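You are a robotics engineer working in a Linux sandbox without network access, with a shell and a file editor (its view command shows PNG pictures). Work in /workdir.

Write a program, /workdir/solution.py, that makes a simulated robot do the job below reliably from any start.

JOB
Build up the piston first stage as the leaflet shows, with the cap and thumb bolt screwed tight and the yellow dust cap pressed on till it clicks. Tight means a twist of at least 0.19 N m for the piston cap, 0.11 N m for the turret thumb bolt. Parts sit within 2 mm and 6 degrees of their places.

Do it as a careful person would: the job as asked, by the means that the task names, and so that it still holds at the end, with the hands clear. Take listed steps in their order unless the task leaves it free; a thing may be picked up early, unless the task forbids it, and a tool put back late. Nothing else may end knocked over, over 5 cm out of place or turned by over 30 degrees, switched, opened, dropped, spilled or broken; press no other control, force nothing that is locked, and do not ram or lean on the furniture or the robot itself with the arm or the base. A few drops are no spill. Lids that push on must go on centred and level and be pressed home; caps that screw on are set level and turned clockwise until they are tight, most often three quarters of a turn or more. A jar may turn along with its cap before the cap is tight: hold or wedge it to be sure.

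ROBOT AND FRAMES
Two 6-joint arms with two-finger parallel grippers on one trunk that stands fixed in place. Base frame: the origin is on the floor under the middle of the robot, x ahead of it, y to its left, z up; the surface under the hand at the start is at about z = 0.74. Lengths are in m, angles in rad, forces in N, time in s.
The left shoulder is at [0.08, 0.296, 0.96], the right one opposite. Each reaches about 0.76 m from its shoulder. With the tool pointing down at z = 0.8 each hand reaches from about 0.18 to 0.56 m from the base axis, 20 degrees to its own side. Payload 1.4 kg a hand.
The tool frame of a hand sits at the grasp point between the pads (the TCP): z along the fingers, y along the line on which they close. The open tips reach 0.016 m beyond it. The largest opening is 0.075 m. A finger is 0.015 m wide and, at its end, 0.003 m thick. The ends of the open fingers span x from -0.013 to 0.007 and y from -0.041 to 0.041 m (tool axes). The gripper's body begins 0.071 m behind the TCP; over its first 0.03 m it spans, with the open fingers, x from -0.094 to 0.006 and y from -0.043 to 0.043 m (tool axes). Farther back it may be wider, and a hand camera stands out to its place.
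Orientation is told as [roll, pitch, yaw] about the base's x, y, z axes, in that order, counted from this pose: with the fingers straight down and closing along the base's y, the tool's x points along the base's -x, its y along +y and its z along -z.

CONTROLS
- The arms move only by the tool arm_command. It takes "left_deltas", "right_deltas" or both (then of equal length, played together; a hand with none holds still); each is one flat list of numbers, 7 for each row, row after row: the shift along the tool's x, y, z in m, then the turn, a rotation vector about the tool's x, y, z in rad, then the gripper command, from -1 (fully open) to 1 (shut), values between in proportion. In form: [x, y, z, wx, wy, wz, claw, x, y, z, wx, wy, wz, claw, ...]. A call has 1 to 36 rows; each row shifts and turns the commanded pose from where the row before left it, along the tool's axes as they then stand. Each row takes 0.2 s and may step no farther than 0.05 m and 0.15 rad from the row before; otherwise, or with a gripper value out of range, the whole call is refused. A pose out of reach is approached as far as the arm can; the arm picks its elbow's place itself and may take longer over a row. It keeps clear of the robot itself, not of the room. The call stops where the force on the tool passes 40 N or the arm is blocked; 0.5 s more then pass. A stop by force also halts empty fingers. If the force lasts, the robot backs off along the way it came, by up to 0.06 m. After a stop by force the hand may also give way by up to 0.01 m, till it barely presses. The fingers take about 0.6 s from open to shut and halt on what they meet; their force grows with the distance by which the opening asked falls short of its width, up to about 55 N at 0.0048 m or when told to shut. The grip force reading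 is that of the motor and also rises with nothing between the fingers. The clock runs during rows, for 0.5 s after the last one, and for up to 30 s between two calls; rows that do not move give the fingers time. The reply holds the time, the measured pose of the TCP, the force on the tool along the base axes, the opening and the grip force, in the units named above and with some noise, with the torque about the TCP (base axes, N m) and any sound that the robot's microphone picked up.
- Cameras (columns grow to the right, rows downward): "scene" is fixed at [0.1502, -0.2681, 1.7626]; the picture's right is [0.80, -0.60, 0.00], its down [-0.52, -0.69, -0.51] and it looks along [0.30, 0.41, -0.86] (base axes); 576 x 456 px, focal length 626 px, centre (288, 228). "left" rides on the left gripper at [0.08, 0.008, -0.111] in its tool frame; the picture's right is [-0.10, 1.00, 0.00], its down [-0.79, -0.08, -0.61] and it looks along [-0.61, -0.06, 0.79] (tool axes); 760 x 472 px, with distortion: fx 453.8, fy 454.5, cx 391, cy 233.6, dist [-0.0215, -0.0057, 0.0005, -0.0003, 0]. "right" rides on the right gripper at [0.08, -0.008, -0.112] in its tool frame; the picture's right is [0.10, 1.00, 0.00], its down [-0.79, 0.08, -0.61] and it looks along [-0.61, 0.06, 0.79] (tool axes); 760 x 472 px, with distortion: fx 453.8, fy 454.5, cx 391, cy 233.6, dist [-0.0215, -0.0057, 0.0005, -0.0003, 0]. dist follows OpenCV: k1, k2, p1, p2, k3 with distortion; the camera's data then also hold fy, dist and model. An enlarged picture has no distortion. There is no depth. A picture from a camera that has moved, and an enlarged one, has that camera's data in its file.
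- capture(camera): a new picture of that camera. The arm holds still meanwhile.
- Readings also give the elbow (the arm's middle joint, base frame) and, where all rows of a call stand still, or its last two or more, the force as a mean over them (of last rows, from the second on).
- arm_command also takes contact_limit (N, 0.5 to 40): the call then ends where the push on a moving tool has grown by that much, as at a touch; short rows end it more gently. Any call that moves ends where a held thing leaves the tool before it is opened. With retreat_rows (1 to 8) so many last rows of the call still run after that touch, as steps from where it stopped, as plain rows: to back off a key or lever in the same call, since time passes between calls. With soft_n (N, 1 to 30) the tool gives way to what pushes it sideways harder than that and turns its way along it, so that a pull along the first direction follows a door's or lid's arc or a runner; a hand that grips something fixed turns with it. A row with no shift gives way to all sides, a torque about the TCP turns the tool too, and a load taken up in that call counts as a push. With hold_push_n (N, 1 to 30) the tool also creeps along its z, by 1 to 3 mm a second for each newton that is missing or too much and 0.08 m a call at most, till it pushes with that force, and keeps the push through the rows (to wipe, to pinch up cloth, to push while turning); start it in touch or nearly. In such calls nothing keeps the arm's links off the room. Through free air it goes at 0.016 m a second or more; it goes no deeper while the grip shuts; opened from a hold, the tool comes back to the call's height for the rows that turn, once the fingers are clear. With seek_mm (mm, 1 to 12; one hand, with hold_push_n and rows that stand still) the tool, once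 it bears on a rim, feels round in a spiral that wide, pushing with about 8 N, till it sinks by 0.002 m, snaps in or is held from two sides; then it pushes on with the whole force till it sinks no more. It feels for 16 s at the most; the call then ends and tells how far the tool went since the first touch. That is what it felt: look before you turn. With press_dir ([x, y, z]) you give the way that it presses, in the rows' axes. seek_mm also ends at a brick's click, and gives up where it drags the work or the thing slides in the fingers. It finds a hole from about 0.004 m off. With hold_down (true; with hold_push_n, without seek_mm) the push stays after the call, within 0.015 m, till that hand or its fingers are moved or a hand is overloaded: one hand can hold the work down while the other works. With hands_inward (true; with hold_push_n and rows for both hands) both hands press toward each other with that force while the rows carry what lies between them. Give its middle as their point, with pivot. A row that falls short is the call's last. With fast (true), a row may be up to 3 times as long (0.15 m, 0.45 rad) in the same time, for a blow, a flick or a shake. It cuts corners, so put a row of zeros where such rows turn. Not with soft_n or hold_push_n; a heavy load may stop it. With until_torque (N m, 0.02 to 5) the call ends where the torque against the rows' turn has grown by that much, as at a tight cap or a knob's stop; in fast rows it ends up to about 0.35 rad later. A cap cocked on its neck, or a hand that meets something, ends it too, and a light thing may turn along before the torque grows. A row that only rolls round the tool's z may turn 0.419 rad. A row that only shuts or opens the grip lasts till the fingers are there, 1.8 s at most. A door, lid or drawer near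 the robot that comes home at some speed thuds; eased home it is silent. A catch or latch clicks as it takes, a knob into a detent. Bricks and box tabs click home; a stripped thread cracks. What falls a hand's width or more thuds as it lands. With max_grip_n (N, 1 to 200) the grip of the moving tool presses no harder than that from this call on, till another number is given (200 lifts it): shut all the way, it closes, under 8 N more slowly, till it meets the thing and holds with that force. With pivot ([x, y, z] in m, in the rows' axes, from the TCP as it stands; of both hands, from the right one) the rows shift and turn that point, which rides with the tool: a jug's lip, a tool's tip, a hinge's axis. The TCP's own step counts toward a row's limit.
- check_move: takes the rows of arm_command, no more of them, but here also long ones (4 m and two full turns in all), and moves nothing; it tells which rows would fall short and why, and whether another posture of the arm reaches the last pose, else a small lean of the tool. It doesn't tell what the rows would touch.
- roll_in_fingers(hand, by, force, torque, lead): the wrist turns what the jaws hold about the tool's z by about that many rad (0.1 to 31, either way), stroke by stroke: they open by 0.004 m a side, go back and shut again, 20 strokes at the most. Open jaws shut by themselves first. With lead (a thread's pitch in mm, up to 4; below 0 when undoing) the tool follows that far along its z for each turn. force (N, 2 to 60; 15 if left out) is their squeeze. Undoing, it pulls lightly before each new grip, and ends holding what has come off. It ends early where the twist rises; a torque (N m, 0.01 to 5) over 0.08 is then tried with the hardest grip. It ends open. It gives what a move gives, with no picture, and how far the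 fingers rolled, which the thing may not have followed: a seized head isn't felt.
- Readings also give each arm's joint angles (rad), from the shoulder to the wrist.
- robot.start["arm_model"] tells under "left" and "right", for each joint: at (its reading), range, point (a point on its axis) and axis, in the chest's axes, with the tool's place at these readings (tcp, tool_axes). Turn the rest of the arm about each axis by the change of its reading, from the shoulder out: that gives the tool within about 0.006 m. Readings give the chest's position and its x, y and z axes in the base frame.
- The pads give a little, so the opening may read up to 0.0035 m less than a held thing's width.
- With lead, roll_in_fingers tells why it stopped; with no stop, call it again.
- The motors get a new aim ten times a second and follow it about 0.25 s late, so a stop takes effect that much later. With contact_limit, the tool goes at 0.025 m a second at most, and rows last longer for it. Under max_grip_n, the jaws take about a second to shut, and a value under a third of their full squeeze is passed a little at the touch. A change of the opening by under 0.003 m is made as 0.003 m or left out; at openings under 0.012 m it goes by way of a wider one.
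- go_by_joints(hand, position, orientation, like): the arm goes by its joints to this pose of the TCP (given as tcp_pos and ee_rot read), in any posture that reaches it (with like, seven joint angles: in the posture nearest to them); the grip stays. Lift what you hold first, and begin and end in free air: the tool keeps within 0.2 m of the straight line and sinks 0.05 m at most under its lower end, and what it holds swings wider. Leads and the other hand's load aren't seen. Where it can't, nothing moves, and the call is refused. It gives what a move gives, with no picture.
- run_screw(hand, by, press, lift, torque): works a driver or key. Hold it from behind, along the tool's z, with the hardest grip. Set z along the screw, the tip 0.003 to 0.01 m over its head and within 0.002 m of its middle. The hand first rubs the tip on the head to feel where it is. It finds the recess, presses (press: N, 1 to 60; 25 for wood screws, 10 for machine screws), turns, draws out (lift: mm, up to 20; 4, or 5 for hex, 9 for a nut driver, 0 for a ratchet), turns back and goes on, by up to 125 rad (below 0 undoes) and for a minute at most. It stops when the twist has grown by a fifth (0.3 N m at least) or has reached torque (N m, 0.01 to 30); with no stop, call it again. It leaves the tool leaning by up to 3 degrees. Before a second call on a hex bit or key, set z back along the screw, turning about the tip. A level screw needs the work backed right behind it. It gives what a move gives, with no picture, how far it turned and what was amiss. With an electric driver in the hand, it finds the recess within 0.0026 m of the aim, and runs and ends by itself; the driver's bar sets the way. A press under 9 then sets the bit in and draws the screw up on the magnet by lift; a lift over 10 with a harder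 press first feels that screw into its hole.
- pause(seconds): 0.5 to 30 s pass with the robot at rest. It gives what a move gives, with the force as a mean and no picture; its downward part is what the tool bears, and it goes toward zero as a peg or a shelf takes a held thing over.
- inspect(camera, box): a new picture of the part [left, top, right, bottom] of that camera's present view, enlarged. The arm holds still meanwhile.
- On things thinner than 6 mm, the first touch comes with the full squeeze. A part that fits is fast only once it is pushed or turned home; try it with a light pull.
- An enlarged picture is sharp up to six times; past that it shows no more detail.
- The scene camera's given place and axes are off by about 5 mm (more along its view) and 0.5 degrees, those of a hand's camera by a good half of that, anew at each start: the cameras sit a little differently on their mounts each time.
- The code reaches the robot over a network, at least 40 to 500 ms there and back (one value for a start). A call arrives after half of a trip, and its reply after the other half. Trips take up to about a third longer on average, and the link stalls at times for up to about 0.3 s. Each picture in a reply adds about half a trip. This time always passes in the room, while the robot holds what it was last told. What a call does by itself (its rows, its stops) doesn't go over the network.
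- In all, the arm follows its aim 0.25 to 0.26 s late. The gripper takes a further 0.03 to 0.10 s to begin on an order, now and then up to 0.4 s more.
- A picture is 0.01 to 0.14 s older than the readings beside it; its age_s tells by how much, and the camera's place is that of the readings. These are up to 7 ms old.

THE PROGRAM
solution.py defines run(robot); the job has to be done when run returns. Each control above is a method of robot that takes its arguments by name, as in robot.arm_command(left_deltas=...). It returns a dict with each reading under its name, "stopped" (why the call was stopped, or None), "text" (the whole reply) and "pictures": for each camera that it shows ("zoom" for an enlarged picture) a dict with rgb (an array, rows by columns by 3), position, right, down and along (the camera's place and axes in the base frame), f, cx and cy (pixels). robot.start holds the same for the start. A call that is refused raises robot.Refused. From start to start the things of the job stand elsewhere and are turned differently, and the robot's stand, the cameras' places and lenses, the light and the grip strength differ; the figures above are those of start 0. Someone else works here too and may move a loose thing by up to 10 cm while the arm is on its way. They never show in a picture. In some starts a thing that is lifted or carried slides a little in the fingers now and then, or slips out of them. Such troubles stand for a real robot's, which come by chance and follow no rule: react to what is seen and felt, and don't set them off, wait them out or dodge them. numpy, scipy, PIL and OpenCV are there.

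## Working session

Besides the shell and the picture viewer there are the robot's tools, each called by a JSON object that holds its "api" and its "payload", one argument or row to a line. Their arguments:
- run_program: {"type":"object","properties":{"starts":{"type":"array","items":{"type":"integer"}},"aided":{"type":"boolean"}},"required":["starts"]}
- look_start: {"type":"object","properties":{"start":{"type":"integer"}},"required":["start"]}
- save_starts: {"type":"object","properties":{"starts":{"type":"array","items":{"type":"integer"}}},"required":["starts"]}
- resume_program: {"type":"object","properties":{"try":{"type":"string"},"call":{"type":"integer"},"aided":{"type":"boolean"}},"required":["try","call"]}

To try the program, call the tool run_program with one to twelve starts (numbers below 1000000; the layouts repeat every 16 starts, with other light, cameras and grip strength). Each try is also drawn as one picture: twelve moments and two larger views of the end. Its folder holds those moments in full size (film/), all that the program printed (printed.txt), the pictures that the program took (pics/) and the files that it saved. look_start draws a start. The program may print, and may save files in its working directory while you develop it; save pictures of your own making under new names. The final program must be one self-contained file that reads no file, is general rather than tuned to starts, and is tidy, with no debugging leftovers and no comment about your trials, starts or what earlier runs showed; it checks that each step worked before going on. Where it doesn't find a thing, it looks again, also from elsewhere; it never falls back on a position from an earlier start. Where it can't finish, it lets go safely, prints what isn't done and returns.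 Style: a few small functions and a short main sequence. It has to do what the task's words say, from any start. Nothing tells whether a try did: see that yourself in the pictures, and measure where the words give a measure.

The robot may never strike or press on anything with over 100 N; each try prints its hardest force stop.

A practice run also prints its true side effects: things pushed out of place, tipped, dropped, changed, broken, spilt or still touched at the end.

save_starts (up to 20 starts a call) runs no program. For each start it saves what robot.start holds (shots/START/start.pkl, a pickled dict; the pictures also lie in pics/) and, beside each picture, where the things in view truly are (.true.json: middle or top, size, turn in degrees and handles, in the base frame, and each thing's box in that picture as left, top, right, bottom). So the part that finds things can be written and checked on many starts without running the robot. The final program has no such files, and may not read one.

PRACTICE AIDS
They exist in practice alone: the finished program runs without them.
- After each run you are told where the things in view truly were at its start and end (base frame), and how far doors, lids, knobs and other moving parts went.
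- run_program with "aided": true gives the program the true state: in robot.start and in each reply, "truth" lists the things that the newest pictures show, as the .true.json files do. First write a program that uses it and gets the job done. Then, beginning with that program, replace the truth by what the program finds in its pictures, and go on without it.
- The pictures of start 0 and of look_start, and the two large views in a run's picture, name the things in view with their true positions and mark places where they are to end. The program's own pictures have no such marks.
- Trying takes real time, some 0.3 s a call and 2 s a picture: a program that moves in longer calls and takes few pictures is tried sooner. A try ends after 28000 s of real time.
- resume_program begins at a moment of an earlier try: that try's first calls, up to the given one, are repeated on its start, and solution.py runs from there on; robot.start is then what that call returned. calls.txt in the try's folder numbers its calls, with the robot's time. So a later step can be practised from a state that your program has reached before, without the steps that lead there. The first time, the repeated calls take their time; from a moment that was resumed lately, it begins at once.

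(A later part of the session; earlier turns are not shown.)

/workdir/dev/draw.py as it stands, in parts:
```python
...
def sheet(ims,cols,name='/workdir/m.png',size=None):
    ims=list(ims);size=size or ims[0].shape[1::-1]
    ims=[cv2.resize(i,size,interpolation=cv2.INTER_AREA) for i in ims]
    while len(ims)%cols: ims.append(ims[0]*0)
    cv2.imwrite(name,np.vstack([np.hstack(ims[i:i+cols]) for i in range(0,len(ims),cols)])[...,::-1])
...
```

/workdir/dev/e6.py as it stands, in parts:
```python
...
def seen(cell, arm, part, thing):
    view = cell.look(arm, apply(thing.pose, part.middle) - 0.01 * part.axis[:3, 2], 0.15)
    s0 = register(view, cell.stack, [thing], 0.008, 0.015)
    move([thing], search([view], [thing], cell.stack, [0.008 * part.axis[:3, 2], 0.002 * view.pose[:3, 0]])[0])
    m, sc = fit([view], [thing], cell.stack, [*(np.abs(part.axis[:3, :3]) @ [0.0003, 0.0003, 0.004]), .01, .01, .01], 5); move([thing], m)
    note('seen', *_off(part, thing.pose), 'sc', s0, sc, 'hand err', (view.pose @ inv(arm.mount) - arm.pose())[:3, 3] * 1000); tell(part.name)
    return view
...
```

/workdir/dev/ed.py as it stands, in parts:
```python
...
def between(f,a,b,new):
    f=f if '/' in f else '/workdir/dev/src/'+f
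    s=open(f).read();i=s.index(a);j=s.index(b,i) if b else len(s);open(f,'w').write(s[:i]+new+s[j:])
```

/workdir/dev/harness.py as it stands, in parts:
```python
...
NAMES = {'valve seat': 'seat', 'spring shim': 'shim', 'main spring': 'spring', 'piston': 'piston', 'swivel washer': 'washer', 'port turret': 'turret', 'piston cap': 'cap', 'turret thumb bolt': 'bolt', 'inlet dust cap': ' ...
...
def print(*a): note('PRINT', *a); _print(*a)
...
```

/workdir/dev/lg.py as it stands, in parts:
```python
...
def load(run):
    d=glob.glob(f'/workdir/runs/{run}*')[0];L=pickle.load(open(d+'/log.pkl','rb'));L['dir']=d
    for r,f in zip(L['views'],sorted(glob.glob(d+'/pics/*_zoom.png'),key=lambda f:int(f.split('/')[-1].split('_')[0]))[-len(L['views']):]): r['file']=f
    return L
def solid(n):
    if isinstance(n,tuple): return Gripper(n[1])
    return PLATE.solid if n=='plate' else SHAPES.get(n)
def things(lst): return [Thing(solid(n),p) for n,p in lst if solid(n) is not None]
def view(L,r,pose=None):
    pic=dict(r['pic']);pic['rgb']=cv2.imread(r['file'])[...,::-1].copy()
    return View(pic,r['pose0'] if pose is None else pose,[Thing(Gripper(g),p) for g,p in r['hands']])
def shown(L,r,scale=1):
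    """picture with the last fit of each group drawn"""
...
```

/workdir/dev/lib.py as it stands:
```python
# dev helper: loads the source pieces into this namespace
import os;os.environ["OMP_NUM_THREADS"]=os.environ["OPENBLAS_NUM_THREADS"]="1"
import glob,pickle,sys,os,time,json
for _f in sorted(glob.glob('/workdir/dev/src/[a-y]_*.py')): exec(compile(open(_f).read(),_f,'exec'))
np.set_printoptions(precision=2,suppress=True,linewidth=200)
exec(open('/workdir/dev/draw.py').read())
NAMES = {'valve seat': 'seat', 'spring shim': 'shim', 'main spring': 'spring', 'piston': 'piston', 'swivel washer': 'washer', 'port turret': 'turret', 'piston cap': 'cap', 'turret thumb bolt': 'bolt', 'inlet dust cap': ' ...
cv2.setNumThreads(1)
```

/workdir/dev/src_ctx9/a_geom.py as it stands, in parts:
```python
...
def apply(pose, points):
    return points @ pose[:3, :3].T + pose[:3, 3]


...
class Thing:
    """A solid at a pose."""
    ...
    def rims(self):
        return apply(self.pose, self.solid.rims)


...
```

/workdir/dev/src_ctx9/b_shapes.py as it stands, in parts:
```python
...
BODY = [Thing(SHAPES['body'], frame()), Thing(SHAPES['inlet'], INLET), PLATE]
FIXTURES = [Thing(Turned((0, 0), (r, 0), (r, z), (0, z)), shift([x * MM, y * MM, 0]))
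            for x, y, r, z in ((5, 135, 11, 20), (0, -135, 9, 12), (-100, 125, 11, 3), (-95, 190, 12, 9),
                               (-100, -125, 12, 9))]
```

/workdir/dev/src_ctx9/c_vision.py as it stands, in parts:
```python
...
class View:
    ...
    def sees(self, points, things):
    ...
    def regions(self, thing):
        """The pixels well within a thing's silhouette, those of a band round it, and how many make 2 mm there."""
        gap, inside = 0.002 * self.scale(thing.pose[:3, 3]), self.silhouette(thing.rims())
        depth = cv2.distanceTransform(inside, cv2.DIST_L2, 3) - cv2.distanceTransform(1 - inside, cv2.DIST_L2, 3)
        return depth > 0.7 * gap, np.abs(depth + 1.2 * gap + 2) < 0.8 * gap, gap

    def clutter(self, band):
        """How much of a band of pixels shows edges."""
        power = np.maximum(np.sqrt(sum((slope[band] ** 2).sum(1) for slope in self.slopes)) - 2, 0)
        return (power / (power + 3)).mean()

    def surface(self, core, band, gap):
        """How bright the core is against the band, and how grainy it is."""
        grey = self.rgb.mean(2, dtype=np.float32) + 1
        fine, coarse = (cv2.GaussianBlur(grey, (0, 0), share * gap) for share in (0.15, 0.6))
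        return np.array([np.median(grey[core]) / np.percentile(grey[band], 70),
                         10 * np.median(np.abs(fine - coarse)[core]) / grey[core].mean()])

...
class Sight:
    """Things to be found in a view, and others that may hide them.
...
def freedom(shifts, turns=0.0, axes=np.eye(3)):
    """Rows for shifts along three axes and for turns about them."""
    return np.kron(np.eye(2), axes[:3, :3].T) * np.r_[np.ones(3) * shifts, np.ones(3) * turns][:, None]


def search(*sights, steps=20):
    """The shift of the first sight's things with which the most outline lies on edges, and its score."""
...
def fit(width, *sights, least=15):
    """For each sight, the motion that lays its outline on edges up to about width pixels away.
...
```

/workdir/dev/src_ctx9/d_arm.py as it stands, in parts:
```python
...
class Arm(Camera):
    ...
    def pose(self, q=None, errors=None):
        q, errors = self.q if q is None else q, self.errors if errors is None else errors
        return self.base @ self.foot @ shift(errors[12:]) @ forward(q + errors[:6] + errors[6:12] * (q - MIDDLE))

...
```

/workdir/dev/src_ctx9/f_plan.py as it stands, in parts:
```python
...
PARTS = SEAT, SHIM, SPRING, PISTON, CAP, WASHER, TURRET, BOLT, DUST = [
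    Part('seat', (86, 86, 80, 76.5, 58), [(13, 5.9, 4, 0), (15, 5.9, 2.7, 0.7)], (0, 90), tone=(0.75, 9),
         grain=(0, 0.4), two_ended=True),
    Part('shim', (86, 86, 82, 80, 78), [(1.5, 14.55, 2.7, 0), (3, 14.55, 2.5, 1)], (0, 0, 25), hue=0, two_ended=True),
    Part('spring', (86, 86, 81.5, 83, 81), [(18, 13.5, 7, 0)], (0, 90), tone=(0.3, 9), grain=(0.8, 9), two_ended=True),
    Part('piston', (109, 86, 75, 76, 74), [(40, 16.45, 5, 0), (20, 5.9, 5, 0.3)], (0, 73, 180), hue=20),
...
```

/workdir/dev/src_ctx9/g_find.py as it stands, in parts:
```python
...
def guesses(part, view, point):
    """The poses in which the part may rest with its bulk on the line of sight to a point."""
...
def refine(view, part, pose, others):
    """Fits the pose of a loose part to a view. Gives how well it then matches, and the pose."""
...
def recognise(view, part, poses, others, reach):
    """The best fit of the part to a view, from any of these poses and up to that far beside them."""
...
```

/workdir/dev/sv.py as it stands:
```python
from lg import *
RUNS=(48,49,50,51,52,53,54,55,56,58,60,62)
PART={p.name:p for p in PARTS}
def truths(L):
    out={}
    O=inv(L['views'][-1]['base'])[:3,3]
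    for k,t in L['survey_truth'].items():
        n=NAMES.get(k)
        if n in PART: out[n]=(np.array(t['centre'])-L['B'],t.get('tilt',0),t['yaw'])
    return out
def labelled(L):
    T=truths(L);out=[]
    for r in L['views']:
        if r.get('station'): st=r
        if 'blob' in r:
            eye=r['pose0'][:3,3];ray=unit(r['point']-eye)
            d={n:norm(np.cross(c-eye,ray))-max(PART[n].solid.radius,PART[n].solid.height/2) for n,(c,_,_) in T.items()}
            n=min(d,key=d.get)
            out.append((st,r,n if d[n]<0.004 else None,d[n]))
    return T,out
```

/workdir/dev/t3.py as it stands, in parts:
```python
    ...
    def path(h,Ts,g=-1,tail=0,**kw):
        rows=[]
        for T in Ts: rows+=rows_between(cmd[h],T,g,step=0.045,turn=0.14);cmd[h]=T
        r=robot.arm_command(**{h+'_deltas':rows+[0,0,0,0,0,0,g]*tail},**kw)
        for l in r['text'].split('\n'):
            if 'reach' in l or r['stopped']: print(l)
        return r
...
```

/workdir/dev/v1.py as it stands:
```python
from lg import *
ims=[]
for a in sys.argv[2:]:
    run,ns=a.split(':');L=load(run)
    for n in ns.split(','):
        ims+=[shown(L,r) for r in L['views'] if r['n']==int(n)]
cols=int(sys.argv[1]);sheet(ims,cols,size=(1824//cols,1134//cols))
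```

View /workdir/m.png

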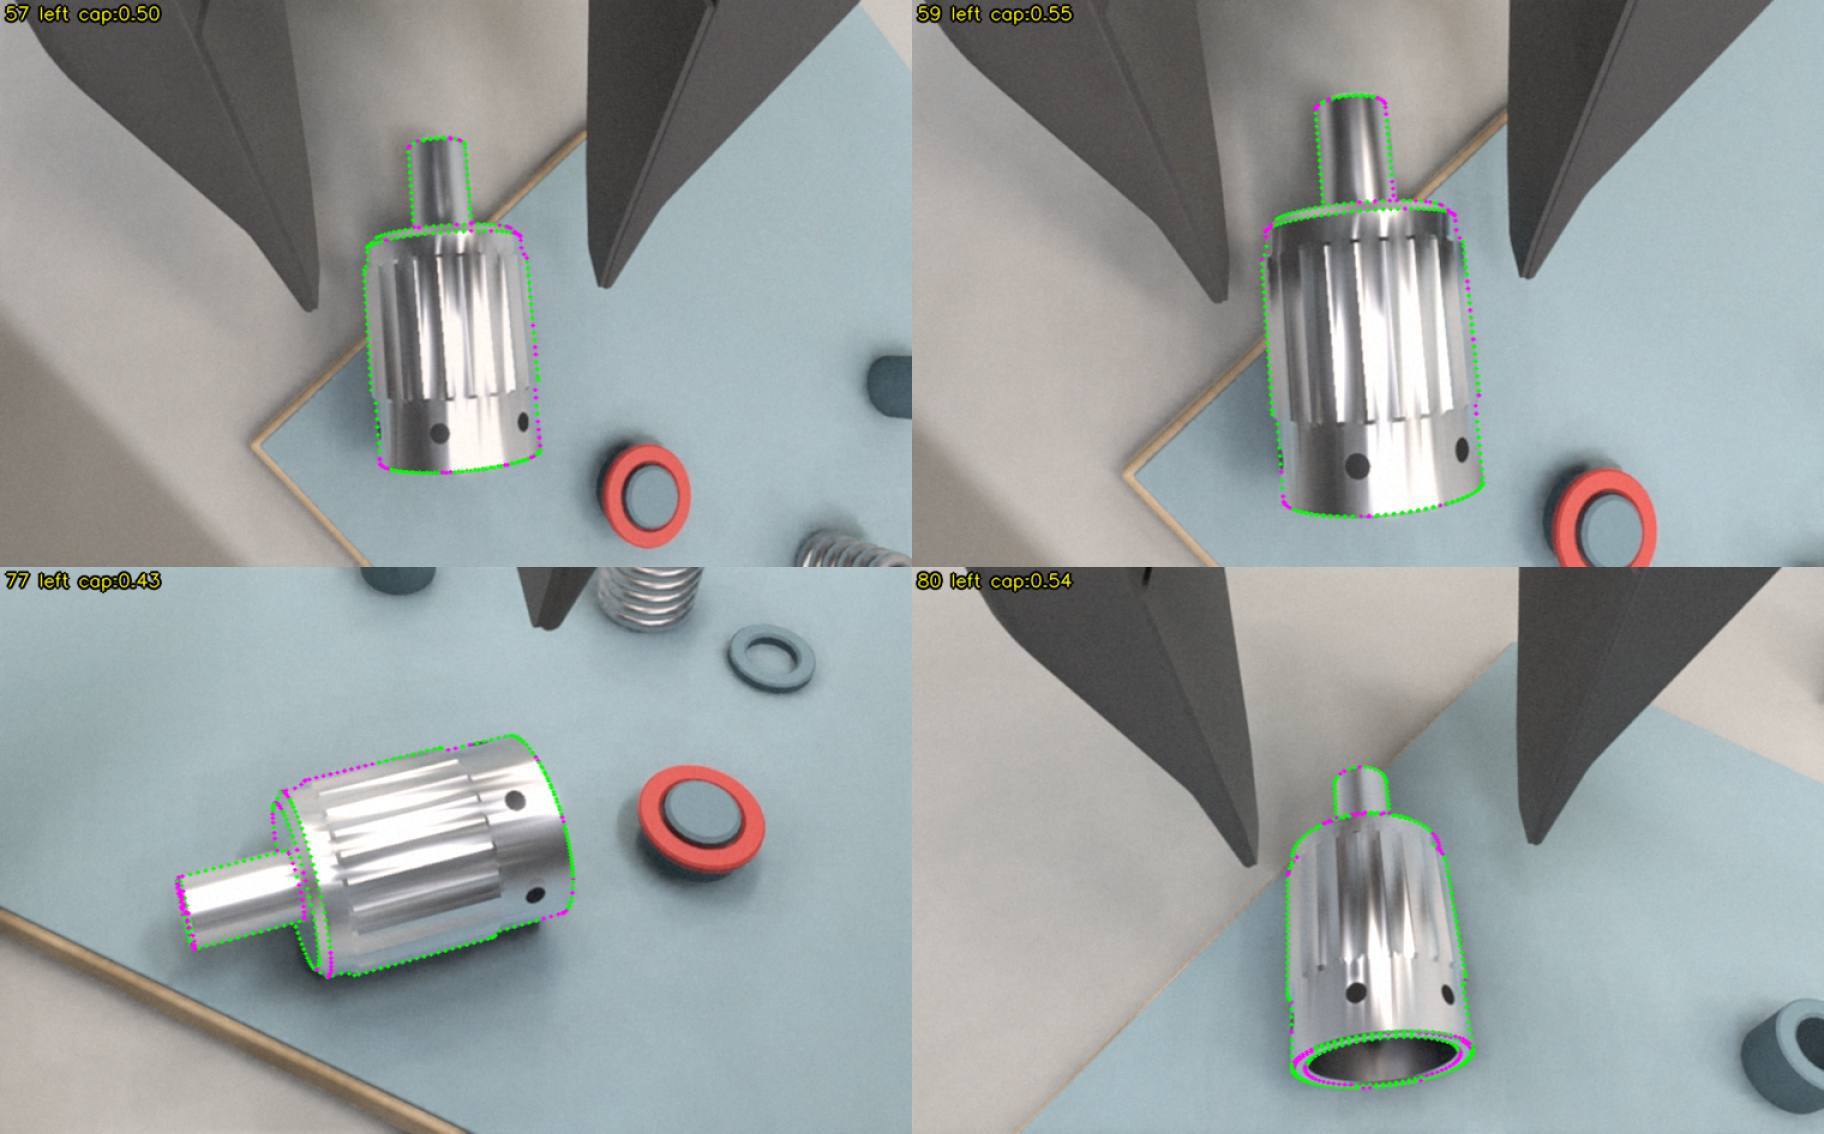

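```bash
cd /workdir/dev && sed -n 55,75p ../runs/021_start67/log.txt | cut -c1-200; sed -n 158,170p ../runs/021_start70/log.txt | cut -c1-200; python3 v1.py 3 021_start67:71,90,145,199 021_start70:246,249; cat t37.py t38.py t42.py
```

```text
[74 107s]   recognise spring -1.03 [ 152. -208.   16.] [0. 0. 1.] err [ 346.  -278.7   13.9]
[75 107s]   recognise spring -0.42 [ 132. -192.   13.] [ 0.98 -0.2  -0.01] err [ 326.3 -263.4   11.1]
[76 107s]   recognise spring -0.55 [117.  -5.  15.] [ 0.89  0.46 -0.  ] err [311.3 -76.3  13.4]
[77 111s] station left [-0.13  0.24  0.  ] ['spring', 'cap']
[79 111s]   recognise spring -0.50 [52. 38. 35.] [-0.44  0.9   0.  ] err [246.3 -32.6  33.2]
[80 114s] station right [-0.13 -0.24  0.  ] ['spring', 'cap']
[84 122s] station left [-0.06  0.03  0.  ] ['spring', 'cap']
[86 122s]   recognise spring -0.49 [70. 29. 10.] [-0.96  0.27 -0.  ] err [263.9 -42.3   8.3]
[86 122s]   recognise cap 0.45 [90. 25. 20.] [-0.99  0.15  0.01] err [-2.4 -2.5 -1.1]
[87 122s]   recognise spring 0.48 [-198.   68.   -2.] [ 1.    0.08 -0.02] err [-4.3 -2.6 -3.8]
[87 122s] survey missing []
[87 122s] CHECKPOINT setup
[87 122s] plan cap left lean 45 w 43 cost 2.40 (array([-55., 240.,   0.]), array([0., 0., 1.]))
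[90 136s]   recognise cap 0.02 [116.  23.  19.] [ 0.99 -0.13 -0.01] err [24.2 -4.9 -1.9]
[90 136s] PRINT trying again: the cap is not where it was
[91 142s] station left [0.   0.24 0.  ] ['cap']
[93 142s]   recognise cap 0.10 [96. 64. 25.] [ 0.8   0.6  -0.05] err [ 4.3 35.7  4.2]
[94 150s] station right [ 0.   -0.24  0.  ] ['cap']
[96 152s] station left [-0.06  0.24  0.  ] ['cap']
[98 154s] station right [-0.06 -0.24  0.  ] ['cap']
[100 159s] station left [-0.13  0.17  0.  ] ['cap']
[238 389s] watch xyz [ 0.58 -0.16 74.14] tilt [0.33 0.38] load [20.95 -0.36 44.4 ] -22 sc [0.68] err [-0.3 -0.  -0.4]
[241 392s] seen_at_place piston right 73.87 sc 0.70 true [-0.   0.  73.5]
[241 392s] CHECKPOINT piston
[241 392s] plan cap right lean 60 w 43 cost 0.51 None
[246 403s]   recognise cap 0.28 [-106.   51.   20.] [-0.31  0.95  0.  ] err [-8.7 29.  -1.2]
[246 403s] PRINT trying again: the cap lies at another angle
[246 403s] plan cap right lean -75 w 43 cost 0.68 None
[249 409s]   recognise cap 0.61 [-98.  22.  20.] [ 0.3  -0.95 -0.  ] err [-0.8  0.4 -1.2]
[249 409s] PRINT trying again: the cap lies at another angle
[249 409s] plan cap right lean 75 w 43 cost 1.40 None
[252 415s]   recognise cap 0.49 [-97.  22.  20.] [ 0.3  -0.95  0.  ] err [ 0.2  0.2 -1.3]
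[253 418s]   settle 1 [-0.56 -0.9  -0.47]
[254 418s]   recognise cap 0.49 [-97.  22.  20.] [ 0.3  -0.95  0.  ] err [-0.4 -0.  -1.1]
# offline: new recognise on the survey blobs and on recheck views of run 020
from sv import *
import lib
out=[]
PLAT=lambda L,r:Thing(Block((-400,-450,0),(170,450,874)),r['base'])
for s in map(int,sys.argv[1:]):
    L=load(f'020_start{s}');T,B=labelled(L);last=None;t=time.time();nb=0
    for st,r,n,d in B:
        if st is not last: ov=Overview(view(L,st),PLAT(L,st));last=st;seen=set()
        dist=norm(Overview.PLACES-r['point'],axis=-1)
        if n in seen or not ov.shown[dist<0.002].any() or r['blob']<0.0065:
            if n and n not in seen: out.append(dict(s=s,n=r['n'],label=n,part=None,blob=r['blob']))
            continue
        if n: seen.add(n)
        v=view(L,r);nb+=1
        for p in PARTS:
            if p.has_colour(ov.rgb[dist<0.014]) and 0.6*p.solid.radius<r['blob']<2*p.solid.radius+0.008:
                sc,pose=recognise(v,p,guesses(p,v,r['point']),BODY+FIXTURES,0.02)
                out.append(dict(s=s,n=r['n'],label=n,part=p.name,score=sc,pose=pose,err=apply(pose,p.middle)-T[p.name][0],tilt=T[p.name][1],blob=r['blob']))
    print(s,nb,time.time()-t,flush=True)
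pickle.dump(out,open(f'/tmp/sw_{sys.argv[1]}.pkl','wb'))
from sv import *
D=[d for f in glob.glob('/tmp/sw_*.pkl') for d in pickle.load(open(f,'rb'))]
print('skipped',[(d['s'],d['label'],round(float(d['blob'])*1000)) for d in D if d['part'] is None])
D=[d for d in D if d['part']]
for d in D:
    p=PART[d['part']];tilt=np.degrees(np.arccos(np.clip(d['pose'][2,2],-1,1)))
    dt=min(abs(tilt-d['tilt']),abs(180-tilt-d['tilt']) if p.two_ended else 999)
    d['ok']=norm(d['err'][:2])<0.014 and dt<20;d['near']=norm(d['err'][:2])<0.03
for p in PARTS:
    for name,sel in (('true',lambda d:d['ok']),('wrongpose',lambda d:not d['ok'] and d['near'] and d['score']>.15),('false',lambda d:not d['near'] and d['score']>.15)):
        A=[d for d in D if d['part']==p.name and sel(d)]
        if A: print('%-7s%-10s%3d'%(p.name,name,len(A)),np.percentile([d['score'] for d in A],[0,15,50,85,100]))
# replay
for s in RUNS:
    found={};h={}
    for n in sorted({d['n'] for d in D if d['s']==s}):
        A=[d for d in D if d['s']==s and d['n']==n and d['part'] not in found and d['label'] not in found]
        if not A: continue
        b=max(A,key=lambda d:d['score'])
        if b['score']>h.get(b['part'],dict(score=0))['score']: h[b['part']]=b
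        if b['score']>SURE: found[b['part']]=b
    print(s,[(p.name,'none' if p.name not in h else ('%.2f'%h[p.name]['score'],h[p.name]['ok'],h[p.name]['n'])) for p in PARTS if p.name not in found or not found[p.name]['ok']])
exec(open('t38.py').read().split('for p in PARTS')[0].replace("print('skipped'","('skipped'"))
ims=[];Ls={}
for d in D:
    if (not d['ok'] and d['score']>.22) or (d['ok'] and d['score']<.3):
        L=Ls.get(d['s']) or load(f'020_start{d["s"]}');Ls[d['s']]=L
        v=view(L,[r for r in L['views'] if r['n']==d['n']][0])
        ims.append(crop(v,[Thing(PART[d['part']].solid,d['pose'])],W=225,H=200,text='%d:%d %s %s %.2f'%(d['s'],d['n'],d['part'],'T' if d['ok'] else 'F',d['score'])))
sheet(ims,8)
```

View /workdir/m.png

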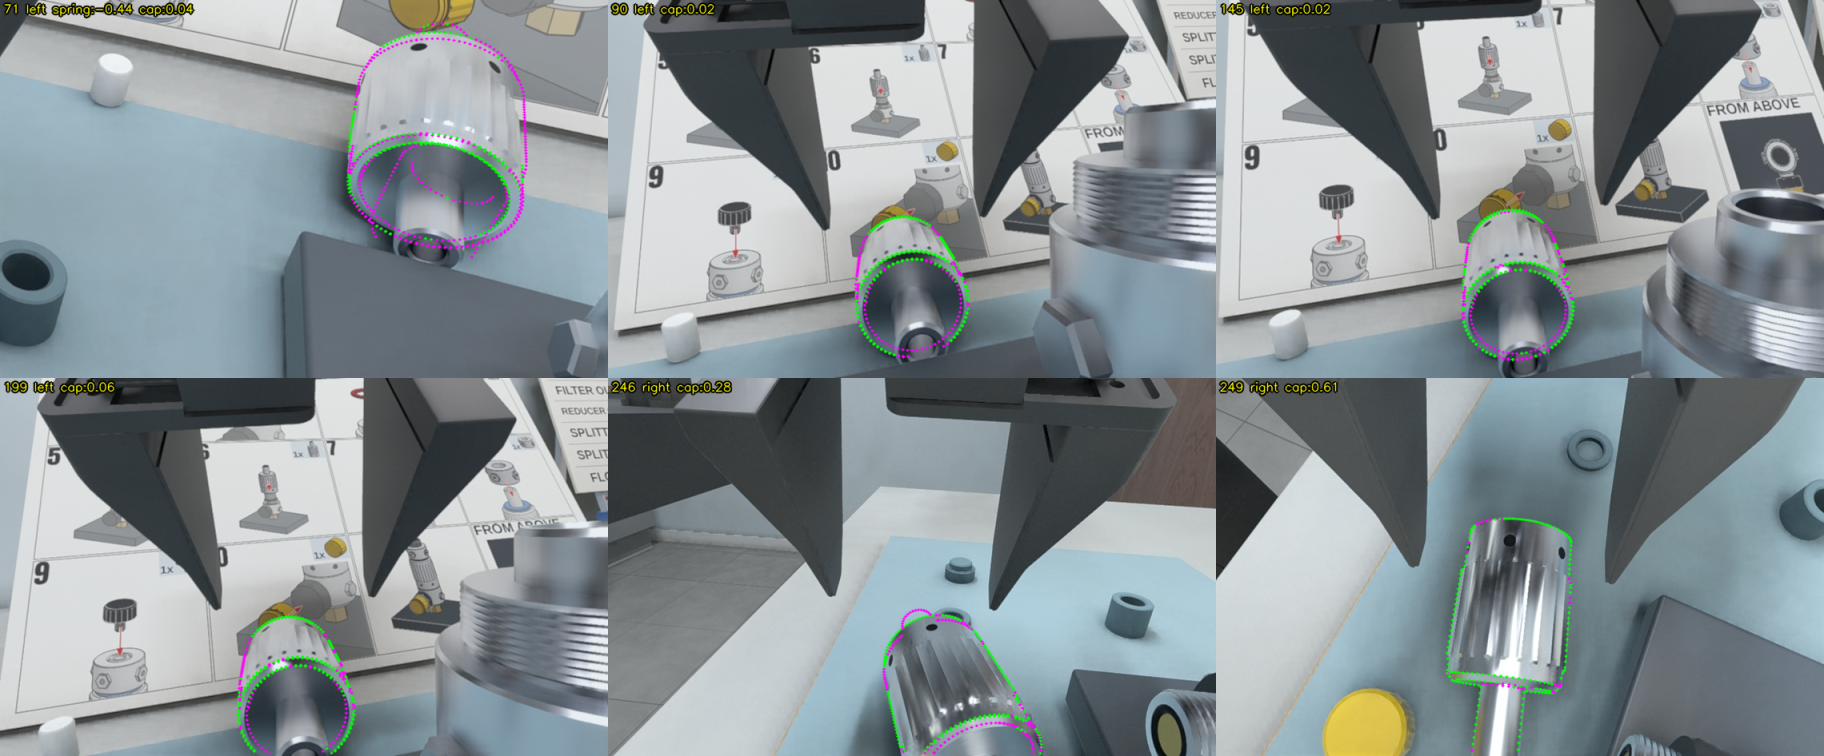

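```bash
cd /workdir/dev && python3 - <<'EOF'
from ed import *
between('g_find.py','def recognise(','    score, pose = fits[max','''def recognise(view, part, poses, others, reach):
    """The best fit of the part to a view, from these poses or up to that far beside them. The first is always tried."""
    sights = (Sight(view, [Thing(part.solid, pose)], others, freedom([reach, reach, 0.004])) for pose in poses)
    motions, scores = zip(*(search(sight, steps=10) for sight in sights))
    chosen = []
    for k in np.argsort(scores)[::-1]:
        if len(chosen) < 5 and sum(poses[k][:3, 2] @ poses[j][:3, 2] > 0.7 for j in chosen) < 3:
            chosen.append(k)
    fits = {k: refine(view, part, motions[k] @ poses[k], others) for k in {0, *chosen}}
''')
EOF
cat > t50.py <<'EOF'
from lg import *
import lib
PART={p.name:p for p in PARTS}
_ref=lib.refine
def ref(view,part,pose,others):
    r=_ref(view,part,pose,others);print('    ',np.round(apply(r[1],part.middle)*1000),r[1][:3,2],'%.2f'%r[0]);return r
lib.refine=ref
ims=[]
for run,n,prior in (('021_start67',90,86),('021_start67',145,86),('021_start67',199,86),('021_start67',71,None),('021_start70',246,249)):
    L=load(run);r=[r for r in L['views'] if r['n']==n][0];v=view(L,r);p=PART['cap']
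    if prior:
        pr=[f for x in L['views'] if x['n']==prior for f in x['fits'] if f.get('final') and f['things'][0][0]=='cap'][0]['things'][0][1]
        poses=[pr]+guesses(p,v,apply(pr,p.middle))
    else: poses=guesses(p,v,r['point'])
    t=time.time();sc,pose=lib.recognise(v,p,poses,things(r['loose'])+FIXTURES,0.016 if prior else 0.02)
    print(run,n,'%.2f'%sc,np.round(apply(pose,p.middle)*1000),pose[:3,2],'%.1fs'%(time.time()-t))
EOF
python3 t50.py
```

```text
     [91. 26. 19.] [-0.99  0.13 -0.  ] 0.35
     [91. 26. 19.] [-0.99  0.13 -0.  ] 0.36
     [116.  23.  19.] [ 0.99 -0.13 -0.01] 0.02
     [116.  23.  19.] [ 0.99 -0.13 -0.01] 0.02
     [116.  23.  19.] [ 0.99 -0.13 -0.01] 0.02
     [91. 26. 19.] [-0.99  0.13 -0.  ] 0.36
     [91. 26. 19.] [-0.99  0.13 -0.  ] 0.36
     [91. 26. 19.] [-0.99  0.13 -0.  ] 0.36
     [91. 26. 19.] [-0.99  0.13 -0.  ] 0.36
021_start67 90 0.36 [91. 26. 19.] [-0.99  0.13 -0.  ] 4.2s
     [92. 27. 19.] [-0.99  0.13 -0.  ] 0.33
     [51.  3. 43.] [-0.37 -0.93  0.01] -0.38
     [117.  24.  19.] [ 0.99 -0.14 -0.  ] 0.02
     [117.  24.  19.] [ 0.99 -0.14 -0.  ] 0.02
     [117.  24.  19.] [ 0.99 -0.14 -0.  ] 0.02
     [92. 27. 19.] [-0.99  0.13 -0.  ] 0.33
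     [92. 27. 19.] [-0.99  0.13 -0.  ] 0.33
     [92. 27. 19.] [-0.99  0.13 -0.  ] 0.33
     [92. 27. 19.] [-0.99  0.13 -0.  ] 0.33
021_start67 145 0.33 [92. 27. 19.] [-0.99  0.13 -0.  ] 3.9s
     [91. 27. 18.] [-0.99  0.13 -0.  ] 0.34
     [91. 27. 18.] [-0.99  0.13 -0.  ] 0.34
     [117.  24.  19.] [ 0.99 -0.13 -0.01] 0.06
     [117.  24.  19.] [ 0.99 -0.13 -0.01] 0.06
     [117.  24.  19.] [ 0.99 -0.12 -0.01] 0.06
     [91. 27. 18.] [-0.99  0.13 -0.  ] 0.34
     [91. 27. 18.] [-0.99  0.13 -0.  ] 0.34
     [91. 27. 18.] [-0.99  0.13 -0.  ] 0.34
     [91. 27. 18.] [-0.99  0.13 -0.  ] 0.34
021_start67 199 0.34 [91. 27. 18.] [-0.99  0.13 -0.  ] 4.0s
     [78. 32. 44.] [-0. -0.  1.] -0.05
     [84. 43. 47.] [1.   0.03 0.02] -0.02
     [106.  26.  25.] [ 0.99 -0.16 -0.02] 0.04
     [88. 37. 39.] [ 1.   -0.09 -0.01] 0.07
     [79. 32. 26.] [-0.98  0.19  0.02] -0.00
     [81. 31. 25.] [-0.99  0.12 -0.  ] 0.10
021_start67 71 0.04 [106.  26.  25.] [ 0.99 -0.16 -0.02] 4.6s
     [-97.  25.  20.] [ 0.31 -0.95 -0.  ] 0.11
     [-97.  25.  20.] [ 0.31 -0.95 -0.  ] 0.12
     [-108.   50.   21.] [ 0.15  0.99 -0.01] 0.04
     [-108.   47.   22.] [ 0.11  0.99 -0.01] 0.07
     [-106.   49.   21.] [-0.18  0.98 -0.  ] 0.03
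     [-107.   44.   24.] [ 0.1  1.  -0. ] 0.08
     [-108.   52.   20.] [ 0.1   0.99 -0.02] 0.03
     [-107.   44.   24.] [ 0.1   1.   -0.01] 0.08
     [-107.   52.   21.] [ 0.11  0.99 -0.01] 0.05
021_start70 246 0.08 [-107.   44.   24.] [ 0.1   1.   -0.01] 1.8s
```

```bash
cd /workdir/dev && cat > t51.py <<'EOF'
# components of the score in all rechecks of run 021
from lg import *
PART={p.name:p for p in PARTS}
rows=[]
for d in sorted(glob.glob('/workdir/runs/021_*')):
    L=load(os.path.basename(d))
    for r in L['views']:
        F=[f for f in r['fits'] if f.get('final')]
        if len(F)!=1: continue
        f=F[0];p=PART[f['things'][0][0]]
        if not any(abs(r['span']-max(1.3*p.solid.size+2.5*x,0.06))<1e-6 for x in (0.016,0.005)): continue
        v=view(L,r);th=Thing(p.solid,f['things'][0][1])
        core,band,gap=v.regions(th)
        if not(band.any() and core.any()): continue
        su=v.surface(core,band,gap);hid=1-v.sees(th.rims(),BODY).mean()
        rows.append((p.name,int(d[-2:]),r['n'],f['score'],v.clutter(band),np.abs(su-np.clip(su,*p.looks)).sum(),hid))
for p in PARTS:
    A=[x for x in rows if x[0]==p.name]
    print(p.name,len(A),'score',np.percentile([x[3] for x in A],[0,10,50]),'clutter',np.percentile([x[4] for x in A],[50,90,100]))
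for x in sorted(rows,key=lambda x:x[3])[:40]: print(x[:3],np.array(x[3:]))
EOF
python3 t51.py
```

```text
seat 28 score [0.44 0.48 0.6 ] clutter [0.04 0.13 0.21]
shim 22 score [0.43 0.45 0.53] clutter [0.06 0.09 0.12]
spring 22 score [0.37 0.44 0.53] clutter [0.05 0.08 0.13]
piston 32 score [-0.78  0.45  0.64] clutter [0.04 0.12 0.13]
cap 45 score [0.02 0.3  0.49] clutter [0.09 0.18 0.26]
washer 22 score [0.47 0.49 0.55] clutter [0.08 0.13 0.13]
turret 25 score [0.01 0.54 0.62] clutter [0.07 0.13 0.14]
bolt 22 score [0.41 0.44 0.5 ] clutter [0.07 0.11 0.13]
dust 43 score [-0.94  0.43  0.5 ] clutter [0.04 0.12 0.15]
('dust', 78, 690) [-0.94  0.02  0.    0.21]
('piston', 65, 167) [-0.78  0.05  0.    0.  ]
('piston', 78, 210) [-0.33  0.12  0.    0.  ]
('piston', 78, 238) [-0.31  0.13  0.    0.  ]
('turret', 74, 386) [0.01 0.11 0.   0.03]
('cap', 67, 90) [0.02 0.26 0.   0.06]
('cap', 67, 145) [0.02 0.23 0.   0.06]
('cap', 67, 199) [0.06 0.23 0.   0.14]
('cap', 70, 246) [0.28 0.1  0.   0.18]
('cap', 68, 61) [0.3  0.24 0.   0.05]
('cap', 78, 319) [0.31 0.18 0.   0.03]
('cap', 78, 321) [0.37 0.15 0.   0.  ]
('cap', 68, 65) [0.37 0.18 0.   0.01]
('spring', 70, 179) [0.37 0.05 0.   0.  ]
('cap', 72, 247) [0.38 0.15 0.   0.  ]
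('dust', 77, 640) [0.39 0.15 0.   0.  ]
('bolt', 65, 460) [0.41 0.07 0.   0.  ]
('dust', 65, 610) [0.41 0.12 0.   0.  ]
('cap', 65, 268) [0.41 0.11 0.   0.  ]
('spring', 76, 163) [0.41 0.11 0.   0.  ]
('dust', 69, 592) [0.42 0.15 0.   0.  ]
('bolt', 76, 429) [0.42 0.09 0.   0.  ]
('dust', 65, 614) [0.43 0.12 0.   0.  ]
('shim', 66, 90) [0.43 0.09 0.   0.  ]
('dust', 72, 601) [0.43 0.15 0.   0.  ]
('spring', 76, 165) [0.43 0.13 0.   0.  ]
('cap', 74, 237) [0.44 0.09 0.   0.04]
('dust', 74, 604) [0.44 0.08 0.   0.  ]
('spring', 64, 135) [0.44 0.04 0.   0.  ]
('cap', 74, 235) [0.44 0.1  0.   0.  ]
('seat', 66, 54) [0.44 0.06 0.   0.  ]
('seat', 77, 82) [0.44 0.05 0.   0.  ]
('piston', 66, 158) [0.44 0.11 0.   0.  ]
('dust', 74, 587) [0.44 0.11 0.   0.  ]
('bolt', 74, 429) [0.44 0.04 0.   0.  ]
('shim', 77, 123) [0.45 0.12 0.   0.  ]
('dust', 74, 568) [0.45 0.14 0.   0.  ]
('cap', 65, 263) [0.45 0.06 0.   0.17]
('dust', 65, 634) [0.45 0.03 0.   0.  ]
('bolt', 72, 433) [0.45 0.11 0.   0.  ]
```

```bash
cd /workdir/dev && cat > t52.py <<'EOF'
from lg import *
PART={p.name:p for p in PARTS}
ims=[]
for run,n,prior in (('021_start70',246,249),('021_start67',90,86),('021_start68',61,65),('021_start78',319,321)):
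    L=load(run);r=[r for r in L['views'] if r['n']==n][0];v=view(L,r);p=PART['cap']
    pr=[f for x in L['views'] if x['n']==prior for f in x['fits'] if f.get('final') and f['things'][0][0]=='cap'][0]['things'][0][1]
    oth=things(r['loose'])
    sc,pose=recognise(v,p,[pr],oth,0.016)
    th=Thing(p.solid,pose);core,band,gap=v.regions(th);su=v.surface(core,band,gap);hid=1-v.sees(th.rims(),BODY).mean()
    print(sc,v.clutter(band),su,hid,fit(3,Sight(v,[th],oth,freedom(1e-5)))[1])
    r['fits']=[dict(cam=v.pose,things=[('cap',pose)],others=r['loose'],score=sc)];ims.append(shown(L,r))
sheet(ims,2,size=(912,567))
EOF
python3 t52.py
```

```text
0.11489654556297108 0.12748075 [0.56 0.35] 0.5416666666666667 [np.float64(0.5844432642592631)]
0.35576022132977003 0.22025311 [0.81 0.27] 0.09259259259259256 [np.float64(0.5760124322028668)]
0.3004520423120557 0.23707643 [0.92 0.65] 0.04629629629629628 [np.float64(0.5355124430406162)]
0.3092778296400665 0.18459915 [0.9  0.23] 0.02777777777777779 [np.float64(0.4933250930788783)]
```

View /workdir/m.png

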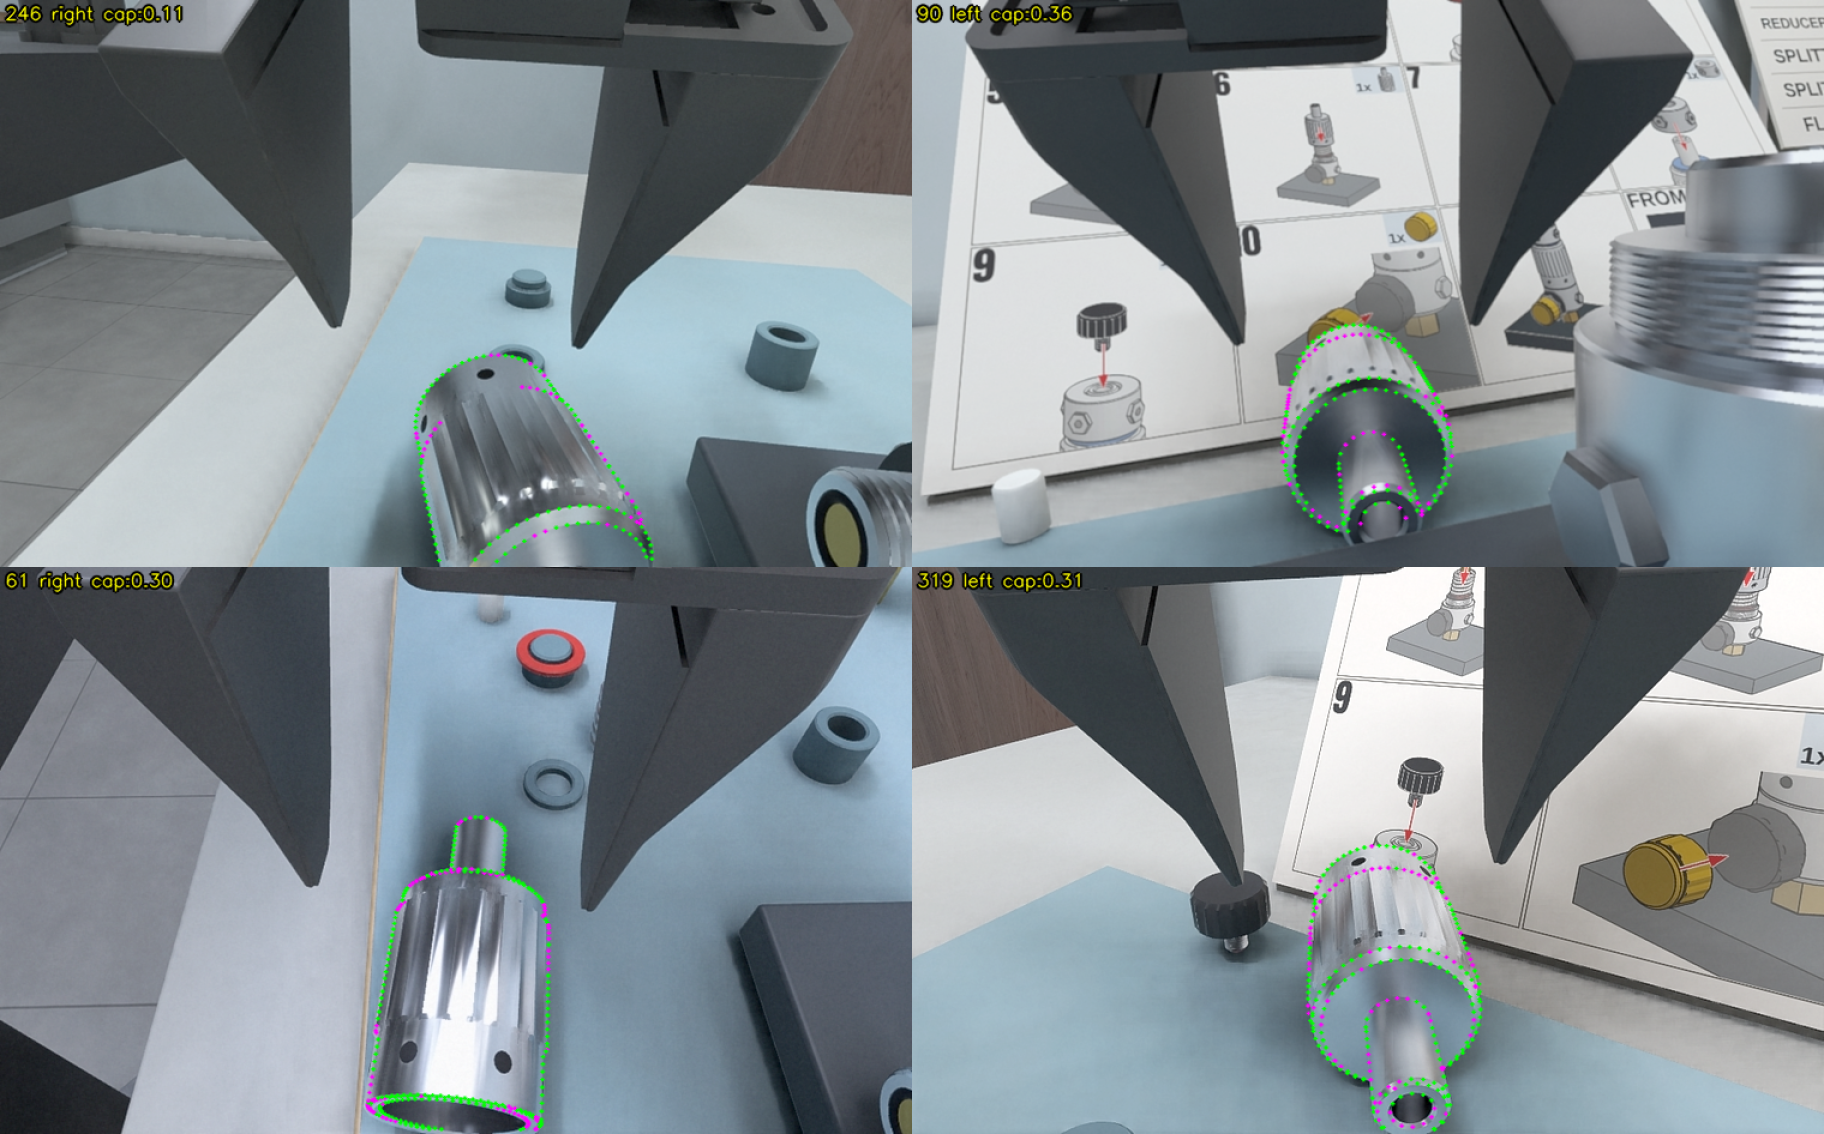

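```bash
cd /workdir/dev && cat > t53.py <<'EOF'
from lg import *
for d in sorted(glob.glob('/workdir/runs/0[12]*')):
    try: L=pickle.load(open(d+'/log.pkl','rb'))
    except Exception: continue
    if not L.get('truth0'): continue
    last={k:(np.array(t['centre']),t['yaw']) for k,t in L['truth0'].items()};ev=[];n=0;seen={}
    for c in L['calls']:
        r=c['reply']
        if 'left_tcp_pos' not in r: continue
        n=c['n']
        for t in r.get('truth',[]) or []:
            p=np.array(t['centre']);k=t['name']
            if k in last:
                m=norm(p-last[k][0]);dh=min(norm(p-np.array(r[h+'_tcp_pos'])) for h in('left','right'))
                held=min(r['left_grip_width'],r['right_grip_width'])<0.044 and dh<0.07
                if m>0.02 and not held and not seen.get(k) : ev.append((c['n'],round(r['time_s']),NAMES.get(k,k),round(m*1000),round(dh*1000),last[k][1],t['yaw']))
                if held: seen[k]=True
            last[k]=(p,t['yaw'])
    print(os.path.basename(d),n,ev)
EOF
python3 t53.py
```

```text
Traceback (most recent call last):
  File "/workdir/dev/t53.py", line 6, in <module>
    last={k:(np.array(t['centre']),t['yaw']) for k,t in L['truth0'].items()};ev=[];n=0;seen={}
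                                   ~^^^^^^^
KeyError: 'yaw'
```

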